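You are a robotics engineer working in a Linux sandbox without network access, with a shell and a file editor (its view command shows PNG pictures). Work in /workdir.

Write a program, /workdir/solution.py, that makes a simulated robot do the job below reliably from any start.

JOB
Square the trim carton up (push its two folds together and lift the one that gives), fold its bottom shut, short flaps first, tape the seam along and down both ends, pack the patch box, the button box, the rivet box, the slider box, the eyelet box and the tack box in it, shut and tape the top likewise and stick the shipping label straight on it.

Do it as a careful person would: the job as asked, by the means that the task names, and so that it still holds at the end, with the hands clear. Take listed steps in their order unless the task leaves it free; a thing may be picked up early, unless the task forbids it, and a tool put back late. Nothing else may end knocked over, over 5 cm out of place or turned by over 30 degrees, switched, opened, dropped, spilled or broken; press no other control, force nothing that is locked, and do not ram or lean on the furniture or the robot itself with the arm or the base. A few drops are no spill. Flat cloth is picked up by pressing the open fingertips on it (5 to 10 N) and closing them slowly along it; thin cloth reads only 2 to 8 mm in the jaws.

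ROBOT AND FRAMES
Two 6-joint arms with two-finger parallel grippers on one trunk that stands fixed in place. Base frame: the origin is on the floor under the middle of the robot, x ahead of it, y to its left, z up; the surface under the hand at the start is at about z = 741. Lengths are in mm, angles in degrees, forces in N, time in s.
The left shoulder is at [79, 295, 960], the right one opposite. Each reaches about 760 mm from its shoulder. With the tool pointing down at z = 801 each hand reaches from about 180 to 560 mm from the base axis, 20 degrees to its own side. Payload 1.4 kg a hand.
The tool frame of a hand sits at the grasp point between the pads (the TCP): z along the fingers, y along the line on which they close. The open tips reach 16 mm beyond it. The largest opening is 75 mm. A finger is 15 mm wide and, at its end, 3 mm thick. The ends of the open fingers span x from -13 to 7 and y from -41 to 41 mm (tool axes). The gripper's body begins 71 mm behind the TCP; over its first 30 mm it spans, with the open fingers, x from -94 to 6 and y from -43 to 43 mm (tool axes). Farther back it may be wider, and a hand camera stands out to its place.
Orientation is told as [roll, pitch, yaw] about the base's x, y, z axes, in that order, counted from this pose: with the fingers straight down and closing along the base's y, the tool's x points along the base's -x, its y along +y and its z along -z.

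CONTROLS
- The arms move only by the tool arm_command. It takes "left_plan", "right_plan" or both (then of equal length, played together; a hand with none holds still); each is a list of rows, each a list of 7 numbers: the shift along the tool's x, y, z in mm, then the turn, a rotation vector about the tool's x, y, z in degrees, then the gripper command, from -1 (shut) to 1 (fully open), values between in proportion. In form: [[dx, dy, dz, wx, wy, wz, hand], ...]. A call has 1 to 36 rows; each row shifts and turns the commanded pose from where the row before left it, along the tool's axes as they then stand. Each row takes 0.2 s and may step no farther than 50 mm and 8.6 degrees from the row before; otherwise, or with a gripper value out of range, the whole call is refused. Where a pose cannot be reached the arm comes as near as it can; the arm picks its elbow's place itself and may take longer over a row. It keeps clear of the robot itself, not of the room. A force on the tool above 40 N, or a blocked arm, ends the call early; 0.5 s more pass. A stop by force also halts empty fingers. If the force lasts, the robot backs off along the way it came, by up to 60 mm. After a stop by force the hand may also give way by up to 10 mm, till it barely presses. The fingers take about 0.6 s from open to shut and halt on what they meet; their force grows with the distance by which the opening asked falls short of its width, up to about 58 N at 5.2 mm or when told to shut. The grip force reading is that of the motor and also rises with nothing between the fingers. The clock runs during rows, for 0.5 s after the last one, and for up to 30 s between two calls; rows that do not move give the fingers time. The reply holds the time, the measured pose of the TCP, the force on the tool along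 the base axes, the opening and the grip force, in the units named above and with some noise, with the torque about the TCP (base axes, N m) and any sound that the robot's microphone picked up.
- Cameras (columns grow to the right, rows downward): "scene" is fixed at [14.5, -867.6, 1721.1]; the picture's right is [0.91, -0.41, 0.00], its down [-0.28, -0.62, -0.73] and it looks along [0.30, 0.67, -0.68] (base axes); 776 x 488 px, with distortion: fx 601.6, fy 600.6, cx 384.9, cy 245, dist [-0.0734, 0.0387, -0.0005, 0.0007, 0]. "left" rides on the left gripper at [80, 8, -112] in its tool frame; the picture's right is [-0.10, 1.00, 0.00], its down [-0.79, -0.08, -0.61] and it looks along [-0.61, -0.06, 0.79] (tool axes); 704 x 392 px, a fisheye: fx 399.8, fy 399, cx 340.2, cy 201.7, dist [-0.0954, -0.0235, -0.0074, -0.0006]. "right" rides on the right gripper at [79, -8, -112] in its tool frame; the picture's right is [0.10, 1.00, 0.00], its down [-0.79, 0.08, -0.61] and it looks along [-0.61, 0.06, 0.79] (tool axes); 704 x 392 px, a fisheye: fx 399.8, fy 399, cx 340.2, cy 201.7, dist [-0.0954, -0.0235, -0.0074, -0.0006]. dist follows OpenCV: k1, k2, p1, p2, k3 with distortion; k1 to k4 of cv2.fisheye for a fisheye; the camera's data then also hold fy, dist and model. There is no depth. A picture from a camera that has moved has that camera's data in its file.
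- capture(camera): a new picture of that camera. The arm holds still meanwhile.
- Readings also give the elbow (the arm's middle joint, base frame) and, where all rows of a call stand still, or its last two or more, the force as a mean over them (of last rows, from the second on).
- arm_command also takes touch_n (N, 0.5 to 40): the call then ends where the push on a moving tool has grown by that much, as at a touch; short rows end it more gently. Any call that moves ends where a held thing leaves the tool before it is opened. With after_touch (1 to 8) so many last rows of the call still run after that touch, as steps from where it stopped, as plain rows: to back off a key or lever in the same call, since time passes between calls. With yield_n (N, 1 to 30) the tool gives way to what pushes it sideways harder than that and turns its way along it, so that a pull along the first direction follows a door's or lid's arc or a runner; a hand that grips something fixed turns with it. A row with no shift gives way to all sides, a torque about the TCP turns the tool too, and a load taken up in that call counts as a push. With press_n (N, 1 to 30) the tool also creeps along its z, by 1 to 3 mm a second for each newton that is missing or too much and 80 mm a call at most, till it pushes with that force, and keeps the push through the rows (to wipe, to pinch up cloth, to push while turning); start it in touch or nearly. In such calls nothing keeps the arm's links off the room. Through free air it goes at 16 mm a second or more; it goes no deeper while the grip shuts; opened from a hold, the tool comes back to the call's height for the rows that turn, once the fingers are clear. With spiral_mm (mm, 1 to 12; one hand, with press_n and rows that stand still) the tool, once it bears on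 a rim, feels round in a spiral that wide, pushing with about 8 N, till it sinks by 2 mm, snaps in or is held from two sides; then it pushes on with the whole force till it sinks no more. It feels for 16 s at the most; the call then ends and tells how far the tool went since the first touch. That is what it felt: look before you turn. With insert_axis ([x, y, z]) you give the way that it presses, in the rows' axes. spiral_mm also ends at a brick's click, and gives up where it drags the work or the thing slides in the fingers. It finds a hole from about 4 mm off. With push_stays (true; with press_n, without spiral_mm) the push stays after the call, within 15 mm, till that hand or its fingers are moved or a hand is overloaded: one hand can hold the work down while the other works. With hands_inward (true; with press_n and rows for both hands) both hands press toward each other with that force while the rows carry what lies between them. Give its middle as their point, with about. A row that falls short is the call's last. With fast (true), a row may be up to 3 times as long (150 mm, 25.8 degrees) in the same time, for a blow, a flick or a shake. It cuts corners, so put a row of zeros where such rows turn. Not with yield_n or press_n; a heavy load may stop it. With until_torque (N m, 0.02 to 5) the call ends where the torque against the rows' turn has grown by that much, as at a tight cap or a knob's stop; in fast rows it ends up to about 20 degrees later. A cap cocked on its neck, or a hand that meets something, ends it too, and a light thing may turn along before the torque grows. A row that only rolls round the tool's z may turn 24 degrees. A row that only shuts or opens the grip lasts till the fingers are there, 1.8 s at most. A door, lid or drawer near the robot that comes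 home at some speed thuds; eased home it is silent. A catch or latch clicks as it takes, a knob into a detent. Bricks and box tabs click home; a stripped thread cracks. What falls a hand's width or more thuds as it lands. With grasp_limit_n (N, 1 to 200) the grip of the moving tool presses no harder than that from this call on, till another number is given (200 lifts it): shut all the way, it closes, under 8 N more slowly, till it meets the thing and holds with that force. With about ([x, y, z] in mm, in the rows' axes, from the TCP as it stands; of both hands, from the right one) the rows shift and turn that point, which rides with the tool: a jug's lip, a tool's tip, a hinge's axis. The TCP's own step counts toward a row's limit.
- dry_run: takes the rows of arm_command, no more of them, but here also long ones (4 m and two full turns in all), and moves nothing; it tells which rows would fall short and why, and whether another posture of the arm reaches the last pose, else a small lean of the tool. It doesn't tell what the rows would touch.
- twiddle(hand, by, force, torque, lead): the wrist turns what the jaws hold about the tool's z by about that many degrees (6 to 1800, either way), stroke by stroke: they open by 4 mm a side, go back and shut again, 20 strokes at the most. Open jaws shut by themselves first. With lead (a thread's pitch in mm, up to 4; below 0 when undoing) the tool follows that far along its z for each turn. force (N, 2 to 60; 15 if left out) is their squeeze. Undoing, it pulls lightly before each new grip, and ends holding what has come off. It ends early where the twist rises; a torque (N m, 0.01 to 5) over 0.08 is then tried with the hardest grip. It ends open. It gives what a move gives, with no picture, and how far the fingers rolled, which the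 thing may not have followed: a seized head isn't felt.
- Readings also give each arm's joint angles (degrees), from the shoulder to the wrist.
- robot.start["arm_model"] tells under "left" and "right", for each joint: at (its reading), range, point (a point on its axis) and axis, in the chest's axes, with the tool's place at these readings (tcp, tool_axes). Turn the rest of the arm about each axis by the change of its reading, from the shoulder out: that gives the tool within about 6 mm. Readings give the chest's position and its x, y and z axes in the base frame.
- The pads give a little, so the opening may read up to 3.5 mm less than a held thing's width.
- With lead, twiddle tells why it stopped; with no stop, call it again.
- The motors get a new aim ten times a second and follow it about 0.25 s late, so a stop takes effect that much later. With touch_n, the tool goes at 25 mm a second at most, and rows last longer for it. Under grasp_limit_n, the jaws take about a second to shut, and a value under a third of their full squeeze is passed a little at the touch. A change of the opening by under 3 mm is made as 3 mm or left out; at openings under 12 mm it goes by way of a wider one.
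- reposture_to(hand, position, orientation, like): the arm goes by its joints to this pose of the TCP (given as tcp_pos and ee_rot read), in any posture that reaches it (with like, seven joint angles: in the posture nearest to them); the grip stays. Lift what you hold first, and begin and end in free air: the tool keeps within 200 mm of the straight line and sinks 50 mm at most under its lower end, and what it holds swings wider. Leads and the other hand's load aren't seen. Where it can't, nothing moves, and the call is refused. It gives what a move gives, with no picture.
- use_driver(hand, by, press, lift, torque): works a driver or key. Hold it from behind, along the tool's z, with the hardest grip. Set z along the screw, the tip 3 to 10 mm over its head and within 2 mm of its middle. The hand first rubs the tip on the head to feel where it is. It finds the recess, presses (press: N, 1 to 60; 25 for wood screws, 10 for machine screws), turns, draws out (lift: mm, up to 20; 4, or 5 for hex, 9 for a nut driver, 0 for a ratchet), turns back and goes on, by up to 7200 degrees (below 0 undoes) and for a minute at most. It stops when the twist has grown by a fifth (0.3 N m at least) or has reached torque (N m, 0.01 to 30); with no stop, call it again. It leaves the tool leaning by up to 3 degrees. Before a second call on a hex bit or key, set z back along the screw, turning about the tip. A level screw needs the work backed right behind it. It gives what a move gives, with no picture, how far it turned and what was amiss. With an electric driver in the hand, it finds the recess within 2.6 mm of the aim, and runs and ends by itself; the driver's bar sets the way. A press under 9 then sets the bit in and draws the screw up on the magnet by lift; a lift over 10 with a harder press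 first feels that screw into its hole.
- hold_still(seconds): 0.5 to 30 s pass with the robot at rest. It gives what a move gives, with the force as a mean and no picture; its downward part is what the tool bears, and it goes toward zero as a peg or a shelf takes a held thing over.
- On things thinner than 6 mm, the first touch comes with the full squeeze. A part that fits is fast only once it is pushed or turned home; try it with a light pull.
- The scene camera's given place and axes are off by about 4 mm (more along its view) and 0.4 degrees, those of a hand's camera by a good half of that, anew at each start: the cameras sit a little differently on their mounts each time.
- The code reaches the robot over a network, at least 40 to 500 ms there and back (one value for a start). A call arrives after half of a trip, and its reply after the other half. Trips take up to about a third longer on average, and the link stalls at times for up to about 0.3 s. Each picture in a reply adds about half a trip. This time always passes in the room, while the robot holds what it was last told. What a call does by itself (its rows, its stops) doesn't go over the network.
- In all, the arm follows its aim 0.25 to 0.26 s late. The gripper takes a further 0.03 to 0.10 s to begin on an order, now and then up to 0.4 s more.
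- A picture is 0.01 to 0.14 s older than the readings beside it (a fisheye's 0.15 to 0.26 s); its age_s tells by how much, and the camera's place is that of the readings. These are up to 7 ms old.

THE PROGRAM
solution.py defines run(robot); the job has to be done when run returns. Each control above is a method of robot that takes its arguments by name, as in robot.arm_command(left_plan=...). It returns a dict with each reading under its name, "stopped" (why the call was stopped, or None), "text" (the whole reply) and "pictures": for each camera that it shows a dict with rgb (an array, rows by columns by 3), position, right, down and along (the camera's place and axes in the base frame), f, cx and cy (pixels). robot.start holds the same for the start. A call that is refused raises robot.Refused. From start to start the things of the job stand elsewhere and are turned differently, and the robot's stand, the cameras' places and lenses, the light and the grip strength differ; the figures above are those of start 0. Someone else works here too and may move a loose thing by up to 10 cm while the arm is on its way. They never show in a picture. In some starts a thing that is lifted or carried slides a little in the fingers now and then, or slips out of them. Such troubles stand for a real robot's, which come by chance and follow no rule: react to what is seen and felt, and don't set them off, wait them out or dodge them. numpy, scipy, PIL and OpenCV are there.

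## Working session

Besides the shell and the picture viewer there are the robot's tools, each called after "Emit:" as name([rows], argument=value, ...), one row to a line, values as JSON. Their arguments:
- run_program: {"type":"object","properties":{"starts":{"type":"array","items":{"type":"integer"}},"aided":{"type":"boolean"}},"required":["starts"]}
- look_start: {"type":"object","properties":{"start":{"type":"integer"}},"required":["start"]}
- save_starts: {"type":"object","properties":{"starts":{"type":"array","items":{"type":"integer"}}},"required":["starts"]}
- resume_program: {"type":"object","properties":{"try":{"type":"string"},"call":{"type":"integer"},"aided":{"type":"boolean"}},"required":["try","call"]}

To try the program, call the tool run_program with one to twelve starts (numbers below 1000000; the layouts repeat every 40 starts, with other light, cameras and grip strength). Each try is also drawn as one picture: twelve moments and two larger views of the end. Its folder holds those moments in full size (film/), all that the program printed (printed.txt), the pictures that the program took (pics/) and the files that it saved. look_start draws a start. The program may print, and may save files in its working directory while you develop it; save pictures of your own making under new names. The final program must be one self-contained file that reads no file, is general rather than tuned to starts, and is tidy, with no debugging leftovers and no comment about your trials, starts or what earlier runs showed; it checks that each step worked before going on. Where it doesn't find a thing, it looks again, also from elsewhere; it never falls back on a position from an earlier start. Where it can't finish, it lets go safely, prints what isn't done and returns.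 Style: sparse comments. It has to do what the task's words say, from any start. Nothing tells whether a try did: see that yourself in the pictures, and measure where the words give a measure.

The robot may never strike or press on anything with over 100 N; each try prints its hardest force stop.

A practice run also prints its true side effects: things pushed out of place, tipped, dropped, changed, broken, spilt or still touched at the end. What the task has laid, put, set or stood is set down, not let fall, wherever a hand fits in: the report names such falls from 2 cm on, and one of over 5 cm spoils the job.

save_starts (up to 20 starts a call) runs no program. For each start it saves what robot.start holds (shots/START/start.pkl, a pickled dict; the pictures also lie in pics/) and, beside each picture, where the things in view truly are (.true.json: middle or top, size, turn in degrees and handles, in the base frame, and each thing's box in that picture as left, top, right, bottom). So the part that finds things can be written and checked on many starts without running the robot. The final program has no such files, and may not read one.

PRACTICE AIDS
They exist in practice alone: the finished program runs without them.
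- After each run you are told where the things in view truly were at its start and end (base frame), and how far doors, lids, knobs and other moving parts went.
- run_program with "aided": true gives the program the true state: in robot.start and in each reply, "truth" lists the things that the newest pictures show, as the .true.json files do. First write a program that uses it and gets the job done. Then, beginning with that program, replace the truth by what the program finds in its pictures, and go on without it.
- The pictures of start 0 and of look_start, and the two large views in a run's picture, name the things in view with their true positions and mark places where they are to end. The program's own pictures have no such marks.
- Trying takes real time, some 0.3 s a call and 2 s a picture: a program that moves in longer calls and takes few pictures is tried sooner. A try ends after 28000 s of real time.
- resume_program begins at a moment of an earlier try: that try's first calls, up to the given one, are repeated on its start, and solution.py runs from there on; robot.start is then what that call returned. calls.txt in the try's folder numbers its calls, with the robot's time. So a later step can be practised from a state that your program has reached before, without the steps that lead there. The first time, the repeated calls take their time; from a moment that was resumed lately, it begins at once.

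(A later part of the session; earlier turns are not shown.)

```bash
cd /workdir && ls && wc -l src/*.py h1.py h2.py devlib.py mk.py dev2.py r1.py && cat src/a_math.py
```

```text
base.py
bot0.py
c1.py
c2.py
c3.py
c4.py
c5.py
c6.py
c7.py
c8.py
c9.py
crop.py
dev.py
dev2.py
devlib.py
geo.py
h1.py
h2.py
k10.py
k11.py
k12.py
k13.py
k14.py
k15.py
k16.py
k17.py
k18.py
k19.py
k20.py
k21.py
k22.py
k23.py
k24.py
k25.py
k26.py
k27.py
k28.py
k29.py
k9.py
last.sh
lastpic.sh
mk.py
mont.py
old
pics
r1.py
runs
shots
solution.py
src
start0
t1.py
t2.py
tmp
vw.py
  181 src/a_math.py
  286 src/b_arms.py
   68 src/c_calib.py
  178 h1.py
  101 h2.py
  107 devlib.py
   72 mk.py
   24 dev2.py
   10 r1.py
 1027 total
import math
import numpy as np
import cv2
from scipy.optimize import least_squares
from scipy.spatial.distance import cdist
from scipy.spatial.transform import Rotation as Rot

R_DOWN = np.diag([-1.0, 1.0, -1.0])
EX, EY, EZ = np.eye(3)
SIDES = ("left", "right")
OTHER = {"left": "right", "right": "left"}
SIGN = {"left": 1, "right": -1}
TABLE = 741.0
OPEN, SHUT = 1.0, -1.0


class Failed(Exception):
    pass


def cos(deg):
    return math.cos(math.radians(deg))


def sin(deg):
    return math.sin(math.radians(deg))


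def norm(v):
    return float(np.linalg.norm(v))


def V(*a):
    return np.array(a, float)


def unit(v):
    v = np.asarray(v, float)
    return v / np.linalg.norm(v)


def turn(axis, deg):
    return Rot.from_rotvec(unit(axis) * math.radians(deg)).as_matrix()


def rz(deg):
    return turn(EZ, deg)


def rpy(r, p, y):
    return Rot.from_euler("xyz", [r, p, y], degrees=True).as_matrix() @ R_DOWN


def to_rpy(R):
    return Rot.from_matrix(R @ R_DOWN.T).as_euler("xyz", degrees=True)


def rotvec(R):
    return np.degrees(Rot.from_matrix(R).as_rotvec())


def from_rotvec(w):
    return Rot.from_rotvec(np.radians(w)).as_matrix()


def axes(z, x):
    """Tool orientation with fingers along z and the camera side toward x."""
    z = unit(z)
    x = unit(np.asarray(x, float) - z * np.dot(x, z))
    return np.column_stack([x, np.cross(z, x), z])


def wrap(a, period=360.0):
    return (a + period / 2) % period - period / 2


class Kin:
    """Forward and inverse kinematics of one arm, base frame."""
    J = [0, 1, 3, 4, 5, 6]

    def __init__(self, model, chest):
        self.at = np.array(model["at"])[self.J]
        self.lim = np.array(model["range"])[self.J]
        self.pt = np.array(model["point"])[self.J] + chest
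        self.ax = np.array([unit(model["axis"][j]) for j in self.J])
        self.tcp = np.array(model["tcp"]) + chest
        self.R0 = Rot.from_matrix(np.array(model["tool_axes"]).T).as_matrix()
        self.K = [np.array([[0, -a[2], a[1]], [a[2], 0, -a[0]], [-a[1], a[0], 0]]) for a in self.ax]
        self.base = np.zeros(3)

    def chain(self, q):
        R, t = np.eye(3), self.base
        pts, axs = [], []
        for i in range(6):
            pts.append(R @ self.pt[i] + t)
            axs.append(R @ self.ax[i])
            a = math.radians(q[i] - self.at[i])
            Ri = np.eye(3) + math.sin(a) * self.K[i] + (1 - math.cos(a)) * self.K[i] @ self.K[i]
            t = t + R @ (self.pt[i] - Ri @ self.pt[i])
            R = R @ Ri
        return R @ self.tcp + t, R @ self.R0, np.array(pts), np.array(axs)

    def jac(self, q):
        p, R, pts, axs = self.chain(q)
        return p, R, np.vstack([np.cross(axs, p - pts).T, axs.T])

    def ik(self, p, R, q, n=40):
        q = np.array(q, float)
        W = V(1, 1, 1, 200, 200, 200)
        for _ in range(n):
            pc, Rc, J = self.jac(q)
            e = np.r_[p - pc, Rot.from_matrix(R @ Rc.T).as_rotvec()] * W
            if np.abs(e).max() < 0.05:
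                break
            J = J * W[:, None]
            dq = np.degrees(np.linalg.solve(J.T @ J + 50 * np.eye(6), J.T @ e))
            q = np.clip(q + dq * min(1, 25 / np.abs(dq).max()), self.lim[:, 0], self.lim[:, 1])
        return q, float(np.linalg.norm(e))

    def sag(self, q):
        """How far the links and gears give under their own weight, in degrees a joint."""
        p, R, pts, axs = self.chain(q)
        masses = ((1.3, (pts[1] + pts[2]) / 2), (1.0, (pts[2] + pts[3]) / 2), (0.45, (pts[3] + pts[4]) / 2), (0.35, pts[5]),
                  (0.7, p + R @ V(-35, 0, -90)))
        torque = np.zeros(6)
        for j, (mass, at) in enumerate(masses, 2):
            arm = at - pts[:j]
            torque[:j] += (axs[:j, 1] * arm[:, 0] - axs[:j, 0] * arm[:, 1]) * mass * 0.00981
        return V(0, 0.07, 0, 0.34, 0.55, 0) * torque + V(0, -0.08, 0.13, 0.13, 0.1, 0) * np.tanh(torque / 0.05)

    def margin(self, q):
        return float(np.minimum(q - self.lim[:, 0], self.lim[:, 1] - q).min())


class Cam:
    """One picture with its camera model; R's columns are right, down, along."""

    def __init__(self, pic):
        self.rgb = np.asarray(pic["rgb"])
        self.p = np.array(pic["position"], float)
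        self.R = Rot.from_matrix(np.column_stack([pic["right"], pic["down"], pic["along"]])).as_matrix()
        self.f = V(pic["f"], pic.get("fy", pic["f"]))
        self.c = V(pic["cx"], pic["cy"])
        self.k = np.array(pic["dist"], float)
        self.fish = pic["model"] == "fisheye"
        self.h, self.w = self.rgb.shape[:2]

    def local(self, X):
        k = self.k
        if self.fish:
            r = np.hypot(X[..., 0], X[..., 1]) + 1e-9
            t = np.arctan2(r, X[..., 2])
            t2 = np.minimum(t, 1.25) ** 2
            d = t * (1 + t2 * (k[0] + t2 * (k[1] + t2 * (k[2] + t2 * k[3]))))
            return X[..., :2] * (d / r)[..., None] * self.f + self.c
        z = np.maximum(X[..., 2], 1.0)
        x, y = X[..., 0] / z, X[..., 1] / z
        r2 = np.minimum(x * x + y * y, 1.5)
        s = 1 + r2 * (k[0] + r2 * (k[1] + r2 * k[4]))
        u = x * s + 2 * k[2] * x * y + k[3] * (r2 + 2 * x * x)
        v = y * s + k[2] * (r2 + 2 * y * y) + 2 * k[3] * x * y
        return np.stack([u, v], -1) * self.f + self.c

    def project(self, P):
        return self.local((np.asarray(P, float) - self.p) @ self.R)

    def rays(self, uv):
        uv = np.asarray(uv, float)
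        K = np.array([[self.f[0], 0, self.c[0]], [0, self.f[1], self.c[1]], [0, 0, 1]])
        fn = cv2.fisheye.undistortPoints if self.fish else cv2.undistortPoints
        xy = fn(uv.reshape(-1, 1, 2), K, self.k).reshape(uv.shape)
        d = np.concatenate([xy, np.ones(xy.shape[:-1] + (1,))], -1) @ self.R.T
        return d / np.linalg.norm(d, axis=-1, keepdims=True)

    def hit(self, uv, z):
        d = self.rays(uv)
        return self.p + d * ((z - self.p[2]) / d[..., 2])[..., None]

    def sample(self, P, img=None):
        uv = self.project(P).astype(np.float32)
        return cv2.remap(self.rgb if img is None else img, uv[..., 0], uv[..., 1], cv2.INTER_LINEAR)
```

```bash
cd /workdir && cat src/b_arms.py
```

```text
# ---------------------------------------------------------------- arms

STIFFNESS = V(80, 80, 80, 10, 10, 10) * 1000
FRICTION = V(0.6, 1.0, 1.0, 0.25, 0.15, 0.15) * 1000
SLACK = V(0.25, 0.62, 0.2, 0.2, 0.25, 0.25)
PLAY = V(-0.45, -0.05, -0.03, -0.06, -0.03, -0.14)
REST = V(-20, 10, 85, 60, 90, 0)


def block(centre, half, R=np.eye(3)):
    return np.asarray(centre, float), R, np.asarray(half, float)


def hand_spheres(width):
    """Rows of x, y, z and radius that cover the hand, in its tool frame."""
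    S = []
    for z in (13, -3, -20, -38, -57):
        thick = 1.5 + (16 - z) * 0.155
        for x in np.linspace(6 - thick * 1.3, -10 - (16 - z) * 0.93, 2 + (16 - z) // 22):
            S += [(x, s * (width / 2 + thick), z, thick) for s in (1, -1)]
    S += [(x, y, -86, 16) for x in np.linspace(-80, -8, 4) for y in (-29, 0, 29)]
    S += [(-44, 0, z, 42) for z in (-130, -165)]
    S += [(25, 0, -110, 12), (50, 0, -115, 12), (87, 0, -121, 34)]
    return np.array(S, float)


class Arms:
    """Moves the arms in true coordinates; a pose is (position, rotation[, grip])."""

    def __init__(self, robot):
        self.robot = robot
        self.last = robot.start
        chest = np.array(robot.start["chest position"])
        self.nominal, self.kin = ({s: Kin(robot.start["arm_model"][s], chest) for s in SIDES} for _ in range(2))
        self.sent = {s: self.reading(s) for s in SIDES}
        self.grip = {s: min(OPEN, self.width(s) / 37.5 - 1) for s in SIDES}
        self.slack = {s: np.zeros(6) for s in SIDES}
        self.load = {s: np.zeros((0, 4)) for s in SIDES}
        self.weight = {s: (0.0, np.zeros(3)) for s in SIDES}
        self.room = {"fixed": [block((700, 0, TABLE - 100), (560, 1500, 100)), block((42, 0, 765), (123, 430, 100)),
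                               block((860, 0, 860), (140, 900, 160)), block((-48, 0, 1200), (45, 45, 400))]}
        self.correct({s: np.zeros(15) for s in SIDES})

    def correct(self, errors):
        self.error = errors
        for s, e in errors.items():
            self.kin[s].base, self.kin[s].lim = e[6:9], self.nominal[s].lim + e[:6, None] + V(2, -2)
        self.cmd = {s: self.kin[s].chain(self.aim(s))[:2] for s in SIDES}

    def reading(self, s):
        return np.array(self.last[s + "_tcp_pos"], float), rpy(*self.last[s + "_ee_rot"])

    def width(self, s):
        return self.last[s + "_grip_width"]

    def motors(self, s, pose):
        return self.nominal[s].ik(*pose, np.array(self.last[s + "_joint angles"])[Kin.J])[0]

    def droop(self, s, q):
        """How far the motors give under what the hand carries."""
        weight, point = self.weight[s]
        return np.degrees(-weight * self.lever(s, q, point)[2] / STIFFNESS) if weight else 0.0

    def true(self, s, motors):
        q = motors + self.error[s][:6]
        return q + self.kin[s].sag(q)

    def aim(self, s):
        q = self.true(s, self.motors(s, self.sent[s]))
        return q + self.droop(s, q)

    def q(self, s):
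        motors = self.motors(s, self.reading(s))
        return self.true(s, motors) + PLAY * (self.motors(s, self.sent[s]) - motors)

    def pose(self, s):
        return self.kin[s].chain(self.q(s))[:2]

    def solve(self, s, p, R):
        """Elbow-up joint angles for a pose, or None."""
        wrist = p + R @ V(-44, 0, -170)
        bearing = -SIGN[s] * math.degrees(math.atan2(wrist[1] - 300 * SIGN[s], wrist[0] - 60))
        seeds = [self.q(s)] + [V(bearing, 25, 100, j5, j6, j7) for j5, j6, j7 in
                               ((50, 90, 0), (40, 30, 80), (40, 30, -80), (-30, 90, 0), (30, 150, 70), (30, 150, -70))]
        for seed in seeds:
            q, miss = self.kin[s].ik(p, R, seed)
            if miss < 0.5 and -45 < q[1] < 100 and q[2] > 15:
                return q
        return None

    def lever(self, s, q, point):
        _, R, J = self.kin[s].jac(q)
        return J[:3] + np.cross(J[3:].T, R @ point).T

    def force(self, s, point):
        """The force that the hand exerts at a point of the tool, from how far the joints lag."""
        q = self.true(s, self.motors(s, self.reading(s)))
        torque = STIFFNESS * np.radians(self.aim(s) - q)
        return np.linalg.lstsq(self.lever(s, q, point).T / FRICTION[:, None], torque / FRICTION, rcond=None)[0]

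    def bend(self, s, pose, force, point):
        """The command that brings the soft arm to a pose while it exerts a force there."""
        q = self.solve(s, pose[0], pose[1])
        if q is None:
            raise Failed("a pose is out of reach")
        kin = self.kin[s]
        q = np.clip(q + np.degrees(self.lever(s, q, point).T @ force / STIFFNESS), kin.lim[:, 0] + 1, kin.lim[:, 1] - 1)
        return (*kin.chain(q)[:2], *pose[2:])

    def play(self, paths, **options):
        """Sends one row for each pose; returns why it was stopped, if it was."""
        orders = {s: [] for s in paths}
        for s, path in paths.items():
            q = self.aim(s)
            for p, R, _ in path:
                before, (q, miss) = q, self.kin[s].ik(p, R, q)
                if miss > 1.5:
                    raise Failed("a pose is out of reach")
                self.slack[s] = np.clip(self.slack[s] + q - before, -SLACK, SLACK)
                orders[s].append(self.nominal[s].chain(q - self.error[s][:6] - self.kin[s].sag(q) - self.droop(s, q))[:2])
        for first in range(0, max(map(len, paths.values())), 36):
            plans = {s + "_plan": [] for s in paths}
            for s, path in paths.items():
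                for (p, R), (*pose, grip) in zip(orders[s][first:first + 36], path[first:first + 36]):
                    p0, R0 = self.sent[s]
                    row = np.r_[R0.T @ (p - p0), rotvec(R0.T @ R)]
                    row *= min(1, 49.5 / (norm(row[:3]) + 1e-9), 8.5 / (norm(row[3:]) + 1e-9)) * (norm(row) > 0.2)
                    plans[s + "_plan"].append([*row.tolist(), float(np.clip(grip, SHUT, OPEN))])
                    self.sent[s] = p0 + R0 @ row[:3], R0 @ from_rotvec(row[3:])
                    self.cmd[s], self.grip[s] = tuple(pose), grip
            self.last = self.robot.arm_command(**plans, **options)
            if self.last["stopped"]:
                self.sent.update({s: self.reading(s) for s in paths})
                self.correct(self.error)
                return self.last["stopped"]
        return None

    def go(self, step=30, rows=1, **options):
        """Straight lines through the poses given under left and right, in step with each other."""
        ways = {s: options.pop(s) for s in SIDES if s in options}
        ways = {s: w if isinstance(w, list) else [w] for s, w in ways.items()}
        at = {s: (*self.cmd[s], self.grip[s]) for s in ways}
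        paths = {s: [] for s in ways}
        for k in range(max(map(len, ways.values()))):
            to = {s: (*w[min(k, len(w) - 1)], at[s][2])[:3] for s, w in ways.items()}
            spin = {s: rotvec(at[s][1].T @ to[s][1]) for s in ways}
            n = max([rows] + [math.ceil(max(norm(to[s][0] - at[s][0]) / step, norm(spin[s]) / min(8, step / 2))) for s in ways])
            for s in ways:
                paths[s] += [(at[s][0] + (to[s][0] - at[s][0]) * i / n, at[s][1] @ from_rotvec(spin[s] * i / n), to[s][2])
                             for i in range(1, n + 1)]
            at = to
        return self.play(paths, **options)

    def reach(self, s, pose, tries=1, step=15, tolerance=1.5):
        """Goes straight to a pose, making up for each joint's lag and friction; returns by how much it was missed."""
        goal = self.solve(s, pose[0], pose[1])
        if goal is None:
            raise Failed("a pose is out of reach")
        for _ in range(tries):
            way = goal - self.q(s)
            lead = (SLACK * np.clip(way / 0.3, -1, 1) - self.slack[s]) * (way * self.slack[s] < 0.5 * SLACK * np.abs(way)) * (np.abs(way) > 0.12)
            order = goal + np.clip(self.aim(s) - self.q(s) + 0.8 * lead, -1.6, 1.6)
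            self.go(step=step, rows=2, **{s: (*self.kin[s].chain(order)[:2], *pose[2:])})
            miss = self.pose(s)[0] - pose[0]
            if norm(miss) < tolerance:
                break
        return miss

    def jaws(self, s, grip, **options):
        self.go(rows=3, **{s: (*self.cmd[s], grip)}, **options)
        return self.width(s)

    def shift(self, s, by, **options):
        return self.go(**{s: (self.cmd[s][0] + by, self.cmd[s][1])}, **options)

    def spheres(self, s, q):
        p, R, joints, axs = self.kin[s].chain(q)
        hand = np.vstack([hand_spheres(37.5 * (self.grip[s] + 1)), self.load[s]])
        links = np.vstack([joints[4] + axs[4] * 22, (joints[3] + joints[4]) / 2, np.linspace(joints[3], joints[2], 7),
                           np.linspace(joints[2], joints[1], 5)[1:], [joints[0] + EZ * z for z in (-10, -70)]])
        return np.vstack([hand[:, :3] @ R.T + p, links]), np.r_[hand[:, 3], np.full(len(links), 38)]

    def clearance(self, qs, moving):
        boxes = [b for group in self.room.values() for b in group]
        centre, turned, half = (np.array(a) for a in zip(*boxes))
        body = {s: self.spheres(s, q) for s, q in qs.items()}
        (P, r), (Q, t) = body["left"], body["right"]
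        least = (cdist(P, Q) - r[:, None] - t).min() - 10
        for s in moving:
            P, r = body[s]
            outside = np.abs(np.einsum("bpi,bij->bpj", P[:-2] - centre[:, None], turned)) - half[:, None]
            least = min(least, (np.linalg.norm(np.maximum(outside, 0), axis=2) - r[:-2]).min(),
                        (cdist(P[:-13], P[-6:]) - r[:-13, None] - r[-6:]).min())
        return least

    def route(self, goals, margin, tries):
        """A smooth curve in joint space that keeps clear of the room and the other arm."""
        now = {s: self.aim(s) for s in SIDES}
        ends = [self.clearance(now, goals), self.clearance({**now, **goals}, goals)]
        if ends[1] < 0:
            return None
        rng = np.random.default_rng(0)
        for attempt in range(tries):
            spread = V(22, 14, 22, 35, 35, 30) * min(1.5, attempt / 30)
            knots = {s: np.array([now[s], *np.clip([now[s] + (q - now[s]) * f + rng.normal(size=6) * spread for f in (1 / 3, 2 / 3)],
                                                  self.kin[s].lim[:, 0] + 4, self.kin[s].lim[:, 1] - 4), q]) for s, q in goals.items()}

            def curve(t, knots=knots):
                return {s: V((1 - t) ** 3, 3 * t * (1 - t) ** 2, 3 * t * t * (1 - t), t ** 3) @ k for s, k in knots.items()}

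            if all(self.clearance({**now, **curve(t)}, goals) >= min(margin, ends[0] - 3 + 100 * t, ends[1] - 3 + 100 * (1 - t))
                   for t in (np.arange(1, 37) * 17 % 37) / 37):
                return curve
        return None

    def travel(self, speed=1.0, margin=28, **targets):
        """Moves through free air to poses or joint angles, with the grip as it is."""
        goals = {s: t if isinstance(t, np.ndarray) else self.solve(s, t[0], t[1]) for s, t in targets.items()}
        if any(q is None for q in goals.values()):
            raise Failed("a pose is out of reach")
        curve = self.route(goals, margin, 150 if len(goals) > 1 else 500)
        if curve is None and len(goals) > 1:
            for s, q in goals.items():
                self.travel(speed, margin, **{s: q})
            return
        curve = curve or self.route(goals, margin / 2, 500)
        if curve is None:
            raise Failed("no free way for the arm")
        fine = np.linspace(0, 1, 41)
        poses = [[self.kin[s].chain(q)[:2] for s, q in curve(t).items()] for t in fine]
        length = np.cumsum([0] + [1e-6 + max(max(norm(b[0] - a[0]) / 44, norm(rotvec(a[1].T @ b[1])) / 7.5) for a, b in zip(*pair))
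                                  for pair in zip(poses, poses[1:])])
        pace = np.ones(math.ceil(length[-1] / speed) + 1)
        pace[[0, -1]] = 0.5
        times = np.interp(np.cumsum(pace) / pace.sum() * length[-1], length, fine)
        if self.play({s: [(*self.kin[s].chain(curve(t)[s])[:2], self.grip[s]) for t in times] for s in goals}):
            raise Failed("an arm was stopped on its way")

    def picture(self, camera):
        reply = self.robot.capture(camera=camera)
        self.last = {**self.last, **reply}
        cam = Cam(reply["pictures"][camera])
        if camera in SIDES:
            p, R = self.reading(camera)
            cam.side, cam.joints = camera, self.q(camera) - self.error[camera][:6]
            cam.mount = R.T @ (cam.p - p), R.T @ cam.R
            cam.p, cam.R = camera_pose(self.nominal[camera], cam, self.error[camera])
        return cam


def camera_pose(kin, cam, error):
    p, R = kin.chain(cam.joints + error[:6])[:2]
    return p + error[6:9] + R @ (cam.mount[0] + error[9:12]), R @ from_rotvec(error[12:]) @ cam.mount[1]


# ---------------------------------------------------------------- the carton's shape

LONG, SHORT, FLAP = 121.5, 86.5, 84.0
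HINGE = (50.5, 47.0, 50.5, 47.0)


class Carton:
    """R's columns run along the seam, across it and toward the end being worked on.

    Walls 0 to 3 face -R[:, 1], R[:, 0], R[:, 1] and -R[:, 0]; flaps 0 to 3 are theirs at that end, 4 to 7 at the other.
    """

    def __init__(self, centre, R, shear=90.0, flaps=(0,) * 8):
        self.centre, self.R, self.shear, self.flaps = np.array(centre, float), R, shear, np.array(flaps, float)

    def panels(self):
        """Centre, axes and half sizes of the four walls and eight flaps."""
        along, across, end = self.R.T
        slant = along * cos(self.shear) + across * sin(self.shear)
        walls, flaps = [], [None] * 8
        for i, (out, run, half) in enumerate(((-SHORT * slant, along, LONG), (LONG * along, slant, SHORT),
                                              (SHORT * slant, -along, LONG), (-LONG * along, -slant, SHORT))):
            inward = np.cross(end, run)
            walls.append(block(self.centre + out, (half, HINGE[i], 1.75), np.column_stack([run, end, inward])))
            for k, way in ((i, end), (i + 4, -end)):
                up = way * cos(self.flaps[k]) + inward * sin(self.flaps[k])
                flaps[k] = block(self.centre + out + way * HINGE[i] + up * FLAP / 2, (half - 3, FLAP / 2, 1.75),
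                                 np.column_stack([run, up, np.cross(run, up)]))
        return walls + flaps
```

```bash
cd /workdir && cat h1.py && cat h2.py
```

```text
def stand(x, y, yaw, z=877, flaps=(0,)*8):
    m = rz(yaw) @ EY
    return Carton((x, y, z), np.column_stack([m, np.cross(EZ, m), EZ]), 90, flaps)
def hinge(C, i):
    w = (-C.R[:,1], C.R[:,0], C.R[:,1], -C.R[:,0])[i]
    w = unit(w*V(1,1,0))
    return C.centre + w*(SHORT, LONG)[i%2] + EZ*HINGE[i], w
def pusher(a, side, H, w, th, r, lean, gap, T, psi=None, gam=14, off=0, t=0):
    """inner fingertip on the flap at radius r"""
    h = np.cross(EZ, w); h *= -np.sign(h[0])
    f = -w*sin(lean) - EZ*cos(lean); y = -w*cos(lean) + EZ*sin(lean)
    R = axes(f*cos(gam) - h*sin(gam), h*cos(gam) + f*sin(gam))
    pt = V(7 if gam > 0 else -13, (gap/2+1)*np.sign(R[:,1]@y), 16)
    up, n = -w*sin(th) + EZ*cos(th), -w*cos(th) - EZ*sin(th)
    P = H + up*r - n*(1.75+off) + h*t
    psi = 90-th if psi is None else psi
    F = T/(r*sin(th+psi))*(-w*sin(psi) - EZ*cos(psi))
    return a.bend(side, (P - R@pt, R, gap/37.5-1), F, pt), pt, P
def tipat(a, s, pt):
    p, R = a.pose(s); return p + R@pt
ROLLER = V(173,-36,0)
def gun_grip(a, gx=-35, s=-1):
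    z = V(sin(a),0,-cos(a)); y = V(0,s,0)
    return V(gx,0,-6), np.column_stack([np.cross(y,z),y,z])
def gun_spheres(grip):
    S = [(x,0,0,15) for x in range(-125,0,24)] + [(61+30*cos(t),32+30*sin(t),z,22) for t in range(0,360,60) for z in (-9,9)] + [(169,-24,z,12) for z in (-17,0,17)] + [(125,-10,z,14) for z in (-16,16)]
    S = np.array(S,float); S[:,:3] = (S[:,:3]-grip[0])@grip[1]
    return S
def gunR(m, phi):
    gx = -EZ*cos(phi) - m*sin(phi); gy = -m*cos(phi) + EZ*sin(phi)
    return np.column_stack([gx, gy, np.cross(gx, gy)])
def gun_hand(grip, roller, m, phi):
    G = gunR(m, phi); return roller + G@(grip[0]-ROLLER), G@grip[1]
def straddle(a, C, d, gam, gap, F, up=0, n=0):
    m = C.R[:,0]; R = axes(-EZ*cos(gam) - m*sin(gam), m*cos(gam) - EZ*sin(gam))
    pt = V(7 if gam > 0 else -13, 0, 16)
    P = C.centre + m*d + EZ*(52.25+up) - C.R[:,1]*n
    return a.bend("left", (P - R@pt, R, gap/37.5-1), -EZ*F, pt), pt, P

def yaw_of(C): return math.degrees(math.atan2(-C.R[0,0], C.R[1,0]))
def nip(C, off=40, lean=40, r=62):
    m = C.R[:,0]
    return C.centre + C.R[:,1]*86.5 + m*off + EZ*(50.5+r), axes(-EZ*cos(lean) - m*sin(lean), m)
def back(P, d, g=None): return (P[0] - P[1][:,2]*d, P[1]) + (() if g is None else (g,))
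def turn_carton(a, C, x, y, yaw):
    a.jaws("left", 0.2)
    a.travel(left=back(nip(C), 75))
    a.go(left=nip(C), step=20); a.jaws("left", SHUT)
    c1 = V(x, y, C.centre[2]); y0 = yaw_of(C)
    way = [stand(*(C.centre+(c1-C.centre)*f)[:2], y0+(yaw-y0)*f, C.centre[2], C.flaps) for f in np.linspace(0,1,9)[1:]]
    a.room.pop("carton")
    a.go(left=[nip(c) for c in way], step=15)
    C = see(a, way[-1])
    a.jaws("left", 0.2); a.go(left=back(a.cmd["left"], 80))
    return see(a, C)
def gun_frame(t):
    G = rz(t["yaw"]); return V(*t["handles"][0]) + G@V(65,0,0), G
def on_gun(O, G, grip): return O + G@grip[0], G@grip[1]
def settle(a, s, pose, n=2, tol=1.5):
    for k in range(n):
        p, R = a.pose(s)
        if norm(pose[0]-p) < tol: break
        a.go(**{s: (a.cmd[s][0] + (pose[0]-p)*0.8, a.cmd[s][1])})
def take_gun(a, O, G, grip):
    P = on_gun(O, G, grip)
    a.jaws("right", 0.6)
    a.travel(right=back(P, 90)); a.go(right=P, step=15); settle(a, "right", P)
    print("take", rep(a,"right"), I(P[0]))
    w = a.jaws("right", SHUT); a.room.pop("gun", None)
    a.load["right"] = gun_spheres(grip); a.weight["right"] = (4.4, (V(45,15,0)-grip[0])@grip[1])
    a.go(right=(P[0]+EZ*80, P[1]), step=15)
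    print("lifted", rep(a,"right"))
def put_gun(a, O, G, grip):
    P = on_gun(O, G, grip)
    a.travel(right=(P[0]+EZ*70, P[1]), speed=0.7); a.go(right=(P[0]+EZ*3, P[1]), step=12)
    a.weight["right"] = (0, V(0,0,0)); a.go(right=P, rows=4)
    print("put", rep(a,"right"), I(P[0]))
    a.jaws("right", 0.6); a.load["right"] = np.zeros((0,4)); a.go(right=back(P, 90))
    a.room["gun"] = [block(O+G@V(29,18,0), (154,63,29), G)]
def gun_seen(a):
    a.picture("right"); t = a.robot.cur.get("red tape gun"); print("   gun", t and (t["centre"], t["yaw"], t["tilt"], t["handles"])); return t
def push_pair(a, C, ix, gam, plan, look=False):
    """plan rows: angle, radius, lean, gap"""
    HW = {s: hinge(C, ix[s]) for s in SIDES}
    f = {s: 1.0 for s in SIDES}
    for th, r, lean, gap in plan:
        tg = {s: pusher(a, s, *HW[s], th, r, lean, gap, f[s]*r*sin(min(th+4, 170)-th+90), psi=94-th, gam=gam[s]) for s in SIDES}
        a.go(step=10, **{s: tg[s][0] for s in SIDES})
        for s in SIDES:
            n = -HW[s][1]*cos(th) - EZ*sin(th)
            f[s] = float(np.clip(0.25*f[s] + 0.75*(a.force(s, tg[s][1])@n), 0, 13))
        print("%d" % th, [(I(a.force(s,tg[s][1])), I(tipat(a,s,tg[s][1])-tg[s][2])) for s in SIDES])
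        C.flaps[list(ix.values())] = th; expect(a, C)
        if look and round(th) % 30 == 0: see(a, C)
    return HW
class Taper:
    def __init__(s, a, C, grip):
        s.a, s.C, s.grip = a, C, grip
        s.m, s.n = unit(C.R[:,0]*V(1,1,0)), unit(C.R[:,1]*V(1,1,0))
        s.pt = (ROLLER - grip[0])@grip[1]; s.top = C.centre + EZ*52.25
        s.trim = a.robot.mem.get("trim", np.zeros(3))
    def loc(s, v): return V(v@s.m, v@s.n, v[2])
    def pose(s, d, h, phi, fm=0, fz=0):
        P = gun_hand(s.grip, s.top + s.m*d + EZ*h + s.trim, s.m, phi)
        return s.a.bend("right", P, s.m*fm + EZ*fz, s.pt)
    def at(s):
        p, R = s.a.pose("right"); G = R@s.grip[1].T
        return s.loc(p + R@s.pt - s.top), math.degrees(math.atan2(-G[:,0]@s.m, -G[2,0])), G[2,2]*57.3
    def to(s, d, h, phi, fm=0, fz=0, step=8, free=(1,)):
        s.a.go(right=s.pose(d, h, phi, fm, fz), step=step)
        x, f, roll = s.at(); e = V(d, 0, h) - x
        for k in free: s.trim = s.trim + (s.m, s.n, EZ)[k]*e[k]*0.6
        s.a.robot.mem["trim"] = s.trim
        print("#%d"%s.a.robot.n, (d,h,phi), "at", I(x), "phi %.0f roll %.0f F" % (f, roll), I(s.loc(s.a.force("right", s.pt))), "w", s.a.width("right"), "L", I(s.loc(s.a.force("left", V(7,0,16)))))
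def shot(a, C, *cams):
    for c in cams or ("scene",):
        C = see(a, C, c)
        for n, t in a.robot.cur.items():
            if "tape" in n and n != "red tape gun": print("   ", t)
    return C
def look_pose(a, s, at, eye, spin=0):
    """hand pose whose camera sits at eye and has 'at' in the upper part of its picture"""
    z = unit(at-eye); best = None
    for sp in range(0, 360, 15):
        R = turn(z, sp) @ axes(z, -EZ if abs(z[2]) < .95 else -EX) @ turn(EY, 22)
        q = a.solve(s, eye - R@V(80, 8*SIGN[s], -112), R)
        if q is None: continue
        sc = min(a.kin[s].margin(q), 25) + min(a.clearance({s: q, OTHER[s]: a.aim(OTHER[s])}, [s]), 40)
        if best is None or sc > best[0]: best = (sc, q)
    return best[1]
def lowest(C):
    return min(c[2] - np.abs(R[2]) @ half for c, R, half in C.panels())
def rested(C, centre, R, lift=0):
    C = Carton(V(*centre[:2], 0), R, C.shear, C.flaps); C.centre[2] = TABLE + lift - lowest(C); return C
def best_way(a, s, options):
    """options: (key, poses); the one with most room in the joints and around the hand"""
    best = (-99, None); park = {OTHER[s]: V(-60,10,85,60,90,0)}
    for key, poses in options:
        q = a.solve(s, *poses[0][:2]); score = 99
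        if q is None: continue
        for P in poses:
            q, miss = a.kin[s].ik(P[0], P[1], q)
            score = min(score, a.kin[s].margin(q), a.clearance({**park, s: q}, [s])) if miss < 1 else -99
            if score <= best[0]: break
        else: best = (score, key)
    return best
def carry(a, C, axis, centre, R, force=10, gap=0, look=False, lean=35, lift=18):
    spin = rotvec(R @ C.R.T)
    way = [C] + [rested(C, C.centre + (V(*centre, 0) - C.centre)*f, from_rotvec(spin*f) @ C.R, lift) for f in np.linspace(0, 1, 10)] + [rested(C, centre, R, -7)]
    half = (LONG, SHORT)[axis] + 1.75
    mass = np.average([b[0] for b in C.panels()], 0, [b[2][0]*b[2][1] for b in C.panels()])
    hub = C.R.T @ (mass - C.centre) + 12*R[2]; print("hub", I(hub))
    def hand(K, s, cam, pitch, off=0):
        out = C.R[:,axis]*np.sign(C.R[1,axis])*SIGN[s]
        d = -EZ*cos(pitch) + unit(np.cross(out*SIGN[s], EZ))*sin(pitch)
        T = K.R @ C.R.T; out, d = T@out, T@d
        H = axes(d*cos(lean) - out*sin(lean), np.cross(d, out)*SIGN[s]*cam); pt = V(-3, 3*np.sign(-H[:,1]@out), 16)
        return (K.centre + K.R@hub + out*(half+off) - H@pt, H, gap/37.5-1), out, pt
    a.room.pop("carton", None); a.go(**{s: (*a.cmd[s], gap/37.5-1) for s in SIDES})
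    how = {s: best_way(a, s, [((cam, p), [hand(way[0], s, cam, p, 35)[0]] + [hand(K, s, cam, p)[0] for K in way[::2] + way[-1:]] + [hand(way[-1], s, cam, p, 35)[0]]) for cam in (1,-1) for p in range(-50, 90, 5)]) for s in SIDES}
    print("carry", how); expect(a, C)
    def poses(K, off, f):
        out = {}
        for s in SIDES:
            P, n, pt = hand(K, s, *how[s][1], off); out[s] = a.bend(s, P, -n*f + EZ*0.55*(f > 0), pt)
        return out
    def report(K):
        for s in SIDES:
            P, n, pt = hand(K, s, *how[s][1]); print("   ", s[0], "err", I(tipat(a,s,pt) - P[0] - P[1]@pt), "F", I(a.force(s, pt)), "rot", I(rotvec(a.pose(s)[1]@P[1].T)))
    a.travel(**poses(C, 35, 0))
    P = [poses(C, 0, 0), poses(C, 0, force)]
    a.go(step=10, **{s: [p[s] for p in P] for s in SIDES}); report(C); see(a, C); a.room.pop("carton")
    for part in ((way[1:4], way[4:7], way[7:10], way[10:]) if look else (way[1:],)):
        P = [poses(K, 0, force) for K in part]
        a.go(step=14, **{s: [p[s] for p in P] for s in SIDES}); report(part[-1]); see(a, part[-1]); a.room.pop("carton")
    P = [poses(way[-1], 0, 0), poses(way[-1], 35, 0)]
    a.go(step=12, **{s: [p[s] for p in P] for s in SIDES})
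    return see(a, rested(C, centre, R))
BOXES = {"patch box": (68, 50, 36), "button box": (65, 45, 34), "rivet box": (60, 42, 30),
         "slider box": (60, 42, 30), "eyelet box": (55, 40, 28), "tack box": (55, 40, 28)}
SLOTS = {"patch box": (-12, 0, 14), "button box": (7, 0, 4), "rivet box": (-15, 36, 8),
         "slider box": (9, 34, 4), "tack box": (-16, 66, 5), "eyelet box": (10, 64, 4)}
PAD = V(-3, 0, 8)
PARK = V(-60, 10, 85, 60, 90, 0)
def box_at(name, x, y, yaw):
    size = V(*BOXES[name]); return block((x, y, TABLE + size[2]/2), size/2, rz(yaw))
def box_grip(box, axis, flip, lean, twist=0, off=0):
    centre, R, half = box
    y = turn(R[:,2], twist) @ R[:,axis]*flip; x = np.cross(R[:,2], y)
    H = axes(-R[:,2]*cos(lean) - x*sin(lean), x)
    return centre + R[:,2]*(half[2] - 9) + x*off - H@PAD, H
def fits(a, s, poses):
    q = a.solve(s, *poses[0][:2]); score = 99
    if q is None: return -99
    for P in poses:
        q, miss = a.kin[s].ik(P[0], P[1], q)
        if miss > 1: return -99
        score = min(score, a.kin[s].margin(q), 3*a.clearance({OTHER[s]: PARK, s: q}, [s]))
    return score
def set_boxes(a, boxes, but=None):
    a.room["boxes"] = [b for n, b in boxes.items() if n != but]
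def see_box(a, s, boxes, name):
    a.picture(s); t = a.robot.cur.get(name)
    if t and not a.robot.mock:
        old = boxes[name]; yaw0 = math.degrees(math.atan2(old[1][1,0], old[1][0,0]))
        boxes[name] = box_at(name, *t["centre"][:2], yaw0 + wrap(t["yaw"] - yaw0, 180))
        print("  see", name, t["centre"], t["yaw"], t["tilt"])
def pick(a, s, boxes, name, how):
    set_boxes(a, boxes); a.jaws(s, OPEN)
    a.travel(**{s: back(box_grip(boxes[name], *how), 85)})
    see_box(a, s, boxes, name); set_boxes(a, boxes, name)
    P = box_grip(boxes[name], *how)
    m1 = a.reach(s, back(P, 30), 3, 20); m2 = a.reach(s, P)
    w = a.jaws(s, SHUT, grasp_limit_n=14); w = a.jaws(s, SHUT)
    print("pick", name, how, "miss", m1, m2, "w", w, a.last[s+"_finger_force"])
    p, R = a.pose(s); box = boxes.pop(name)
    held = R.T @ (box[0] - p) * V(1,0,1), R.T @ (rz(how[3] if len(how) > 3 else 0) @ box[1])
    a.load[s] = np.array([[*(held[0] + held[1] @ (box[2] - 14)*0 + held[1] @ ((box[2] - 14)*V(i,j,-1))), 16] for i in (1,-1) for j in (1,-1)])
    a.go(step=20, **{s: (a.cmd[s][0] + EZ*65, a.cmd[s][1])})
    print("   up w", a.width(s))
    return held
def holding(held, centre, R):
    H = R @ held[1].T; return centre - H @ held[0], H
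def restage(a, boxes, name, keep):
    box = boxes[name]; set_boxes(a, boxes, name)
    others = [b[0] for n, b in boxes.items() if n != name]
    spots = sorted(((x, y) for x in range(320, 501, 30) for y in range(310, 491, 30)), key=lambda p: -min([norm(o[:2] - p) for o in others] + [105]) - norm(V(*p) - V(410, 380))/20)
    for s, places in (("left", spots[:8]), ("right", [(470, 200), (530, 130), (580, 60), (590, 0)])):
        ways = [(axis, flip, lean, twist) for twist in (0, 15, -15, 30, -30) for lean in (0, 15, 25, 35, 42) for axis in (1, 0) for flip in (1,-1) if axis or not twist]
        for how in ways:
            P = box_grip(box, *how)
            if fits(a, s, [P, back(P, 85), (P[0] + EZ*65, P[1])]) < 8: continue
            for spot in places:
                best = (8, None)
                for yaw in range(0, 360, 15):
                    to = box_at(name, *spot, yaw); Q = box_grip(to, *how[:3])
                    sc = fits(a, s, [Q, back(Q, 70), (Q[0] + EZ*65, Q[1])])
                    if sc > best[0] and s == "left": sc = min(sc, pack_grip(a, to, name)[0])
                    if sc > best[0]: best = sc, to
                if best[1] is None: continue
                to = best[1]; print("restage", name, s, how, spot, round(best[0]))
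                held = pick(a, s, boxes, name, how)
                Q = holding(held, to[0], to[1])
                a.travel(**{s: (Q[0] + EZ*65, Q[1])}); m = a.reach(s, (Q[0] - EZ*2, Q[1]), step=20)
                print("   put", m, a.width(s))
                a.jaws(s, OPEN); a.load[s] = np.zeros((0,4)); a.go(**{s: back(a.cmd[s], 70)})
                boxes[name] = to; see_box(a, s, boxes, name); set_boxes(a, boxes)
                if s == "right": a.travel(right=PARK)
                return
    raise Failed("no way")
def pack_grip(a, box, name):
    return max((fits(a, "left", [P, back(P, 85), (P[0] + EZ*65, P[1])]), how) for flip in (1,-1) for how in [(1, flip, 0, 0, -10)] for P in [box_grip(box, *how)])
def pack(a, C, boxes, name):
    s = "left"; set_boxes(a, boxes, name)
    sc, how = pack_grip(a, boxes[name], name); print("pack", name, round(sc))
    held = pick(a, s, boxes, name, how)
    n, h, roll = SLOTS[name]; along = unit(C.R[:,0]*V(1,1,0))*np.sign(C.R[1,0]); across = np.cross(EZ, along)
    half = V(*BOXES[name])/2; out = np.sign(n)
    def at(up):
        T = turn(along, roll*out); R = np.column_stack([-along*how[1], -across*how[1], EZ])
        if holding(held, V(0,0,0), R)[1][:,0] @ along < 0: R = R @ rz(180)
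        return holding(held, V(*C.centre[:2], TABLE + 4 + h + up) + across*n + T @ (across*out*half[1] + EZ*half[2]), T @ R)
    way = [(V(*C.centre[:2], z) + along*(-10 - 1.7*tip) + across*6, axes(-EZ*cos(tip) - along*sin(tip), along)) for z, tip in ((985, 14), (905, 0), (830 + h*0.9, 0))]
    a.travel(left=way[0])
    a.go(left=way[1:], step=25)
    m1 = a.reach(s, at(40), 3, tolerance=2); m2 = a.reach(s, at(-1))
    print("   set", m1, m2, a.width(s))
    a.jaws(s, min(OPEN, (2*half[1] + 7)/37.5 - 1)); a.load[s] = np.zeros((0,4))
    m3 = a.reach(s, back(at(0), 28))
    a.go(left=way[:0:-1], step=25)
    a.picture(s)
    a.go(left=way[0])
    for k in SLOTS:
        t = a.robot.cur.get(k)
        if t and k not in boxes: d = V(*t["centre"]) - C.centre; print("   lies", k, I([d@along, d@across, t["centre"][2] - BOXES[k][2]/2]), t["yaw"], t["tilt"])
def true_boxes(a):
    T = {"patch box": (633,15,None)}
    return {n: box_at(n, *t["centre"][:2], t["yaw"]) for n, t in START7.items()}
START7 = {'patch box': {'centre': [633.0, 15.0, 759.0], 'yaw': -124.0}, 'button box': {'centre': [359.0, 185.0, 757.0], 'yaw': 148.0}, 'rivet box': {'centre': [633.0, 206.0, 755.0], 'yaw': -108.0}, 'slider box': {'centre': [594.0, 301.0, 755.0], 'yaw': -48.0}, 'eyelet box': {'centre': [635.0, -131.0, 754.0], 'yaw': 81.0}, 'tack box': {'centre': [361.0, 346.0, 754.0], 'yaw': 72.0}}
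```

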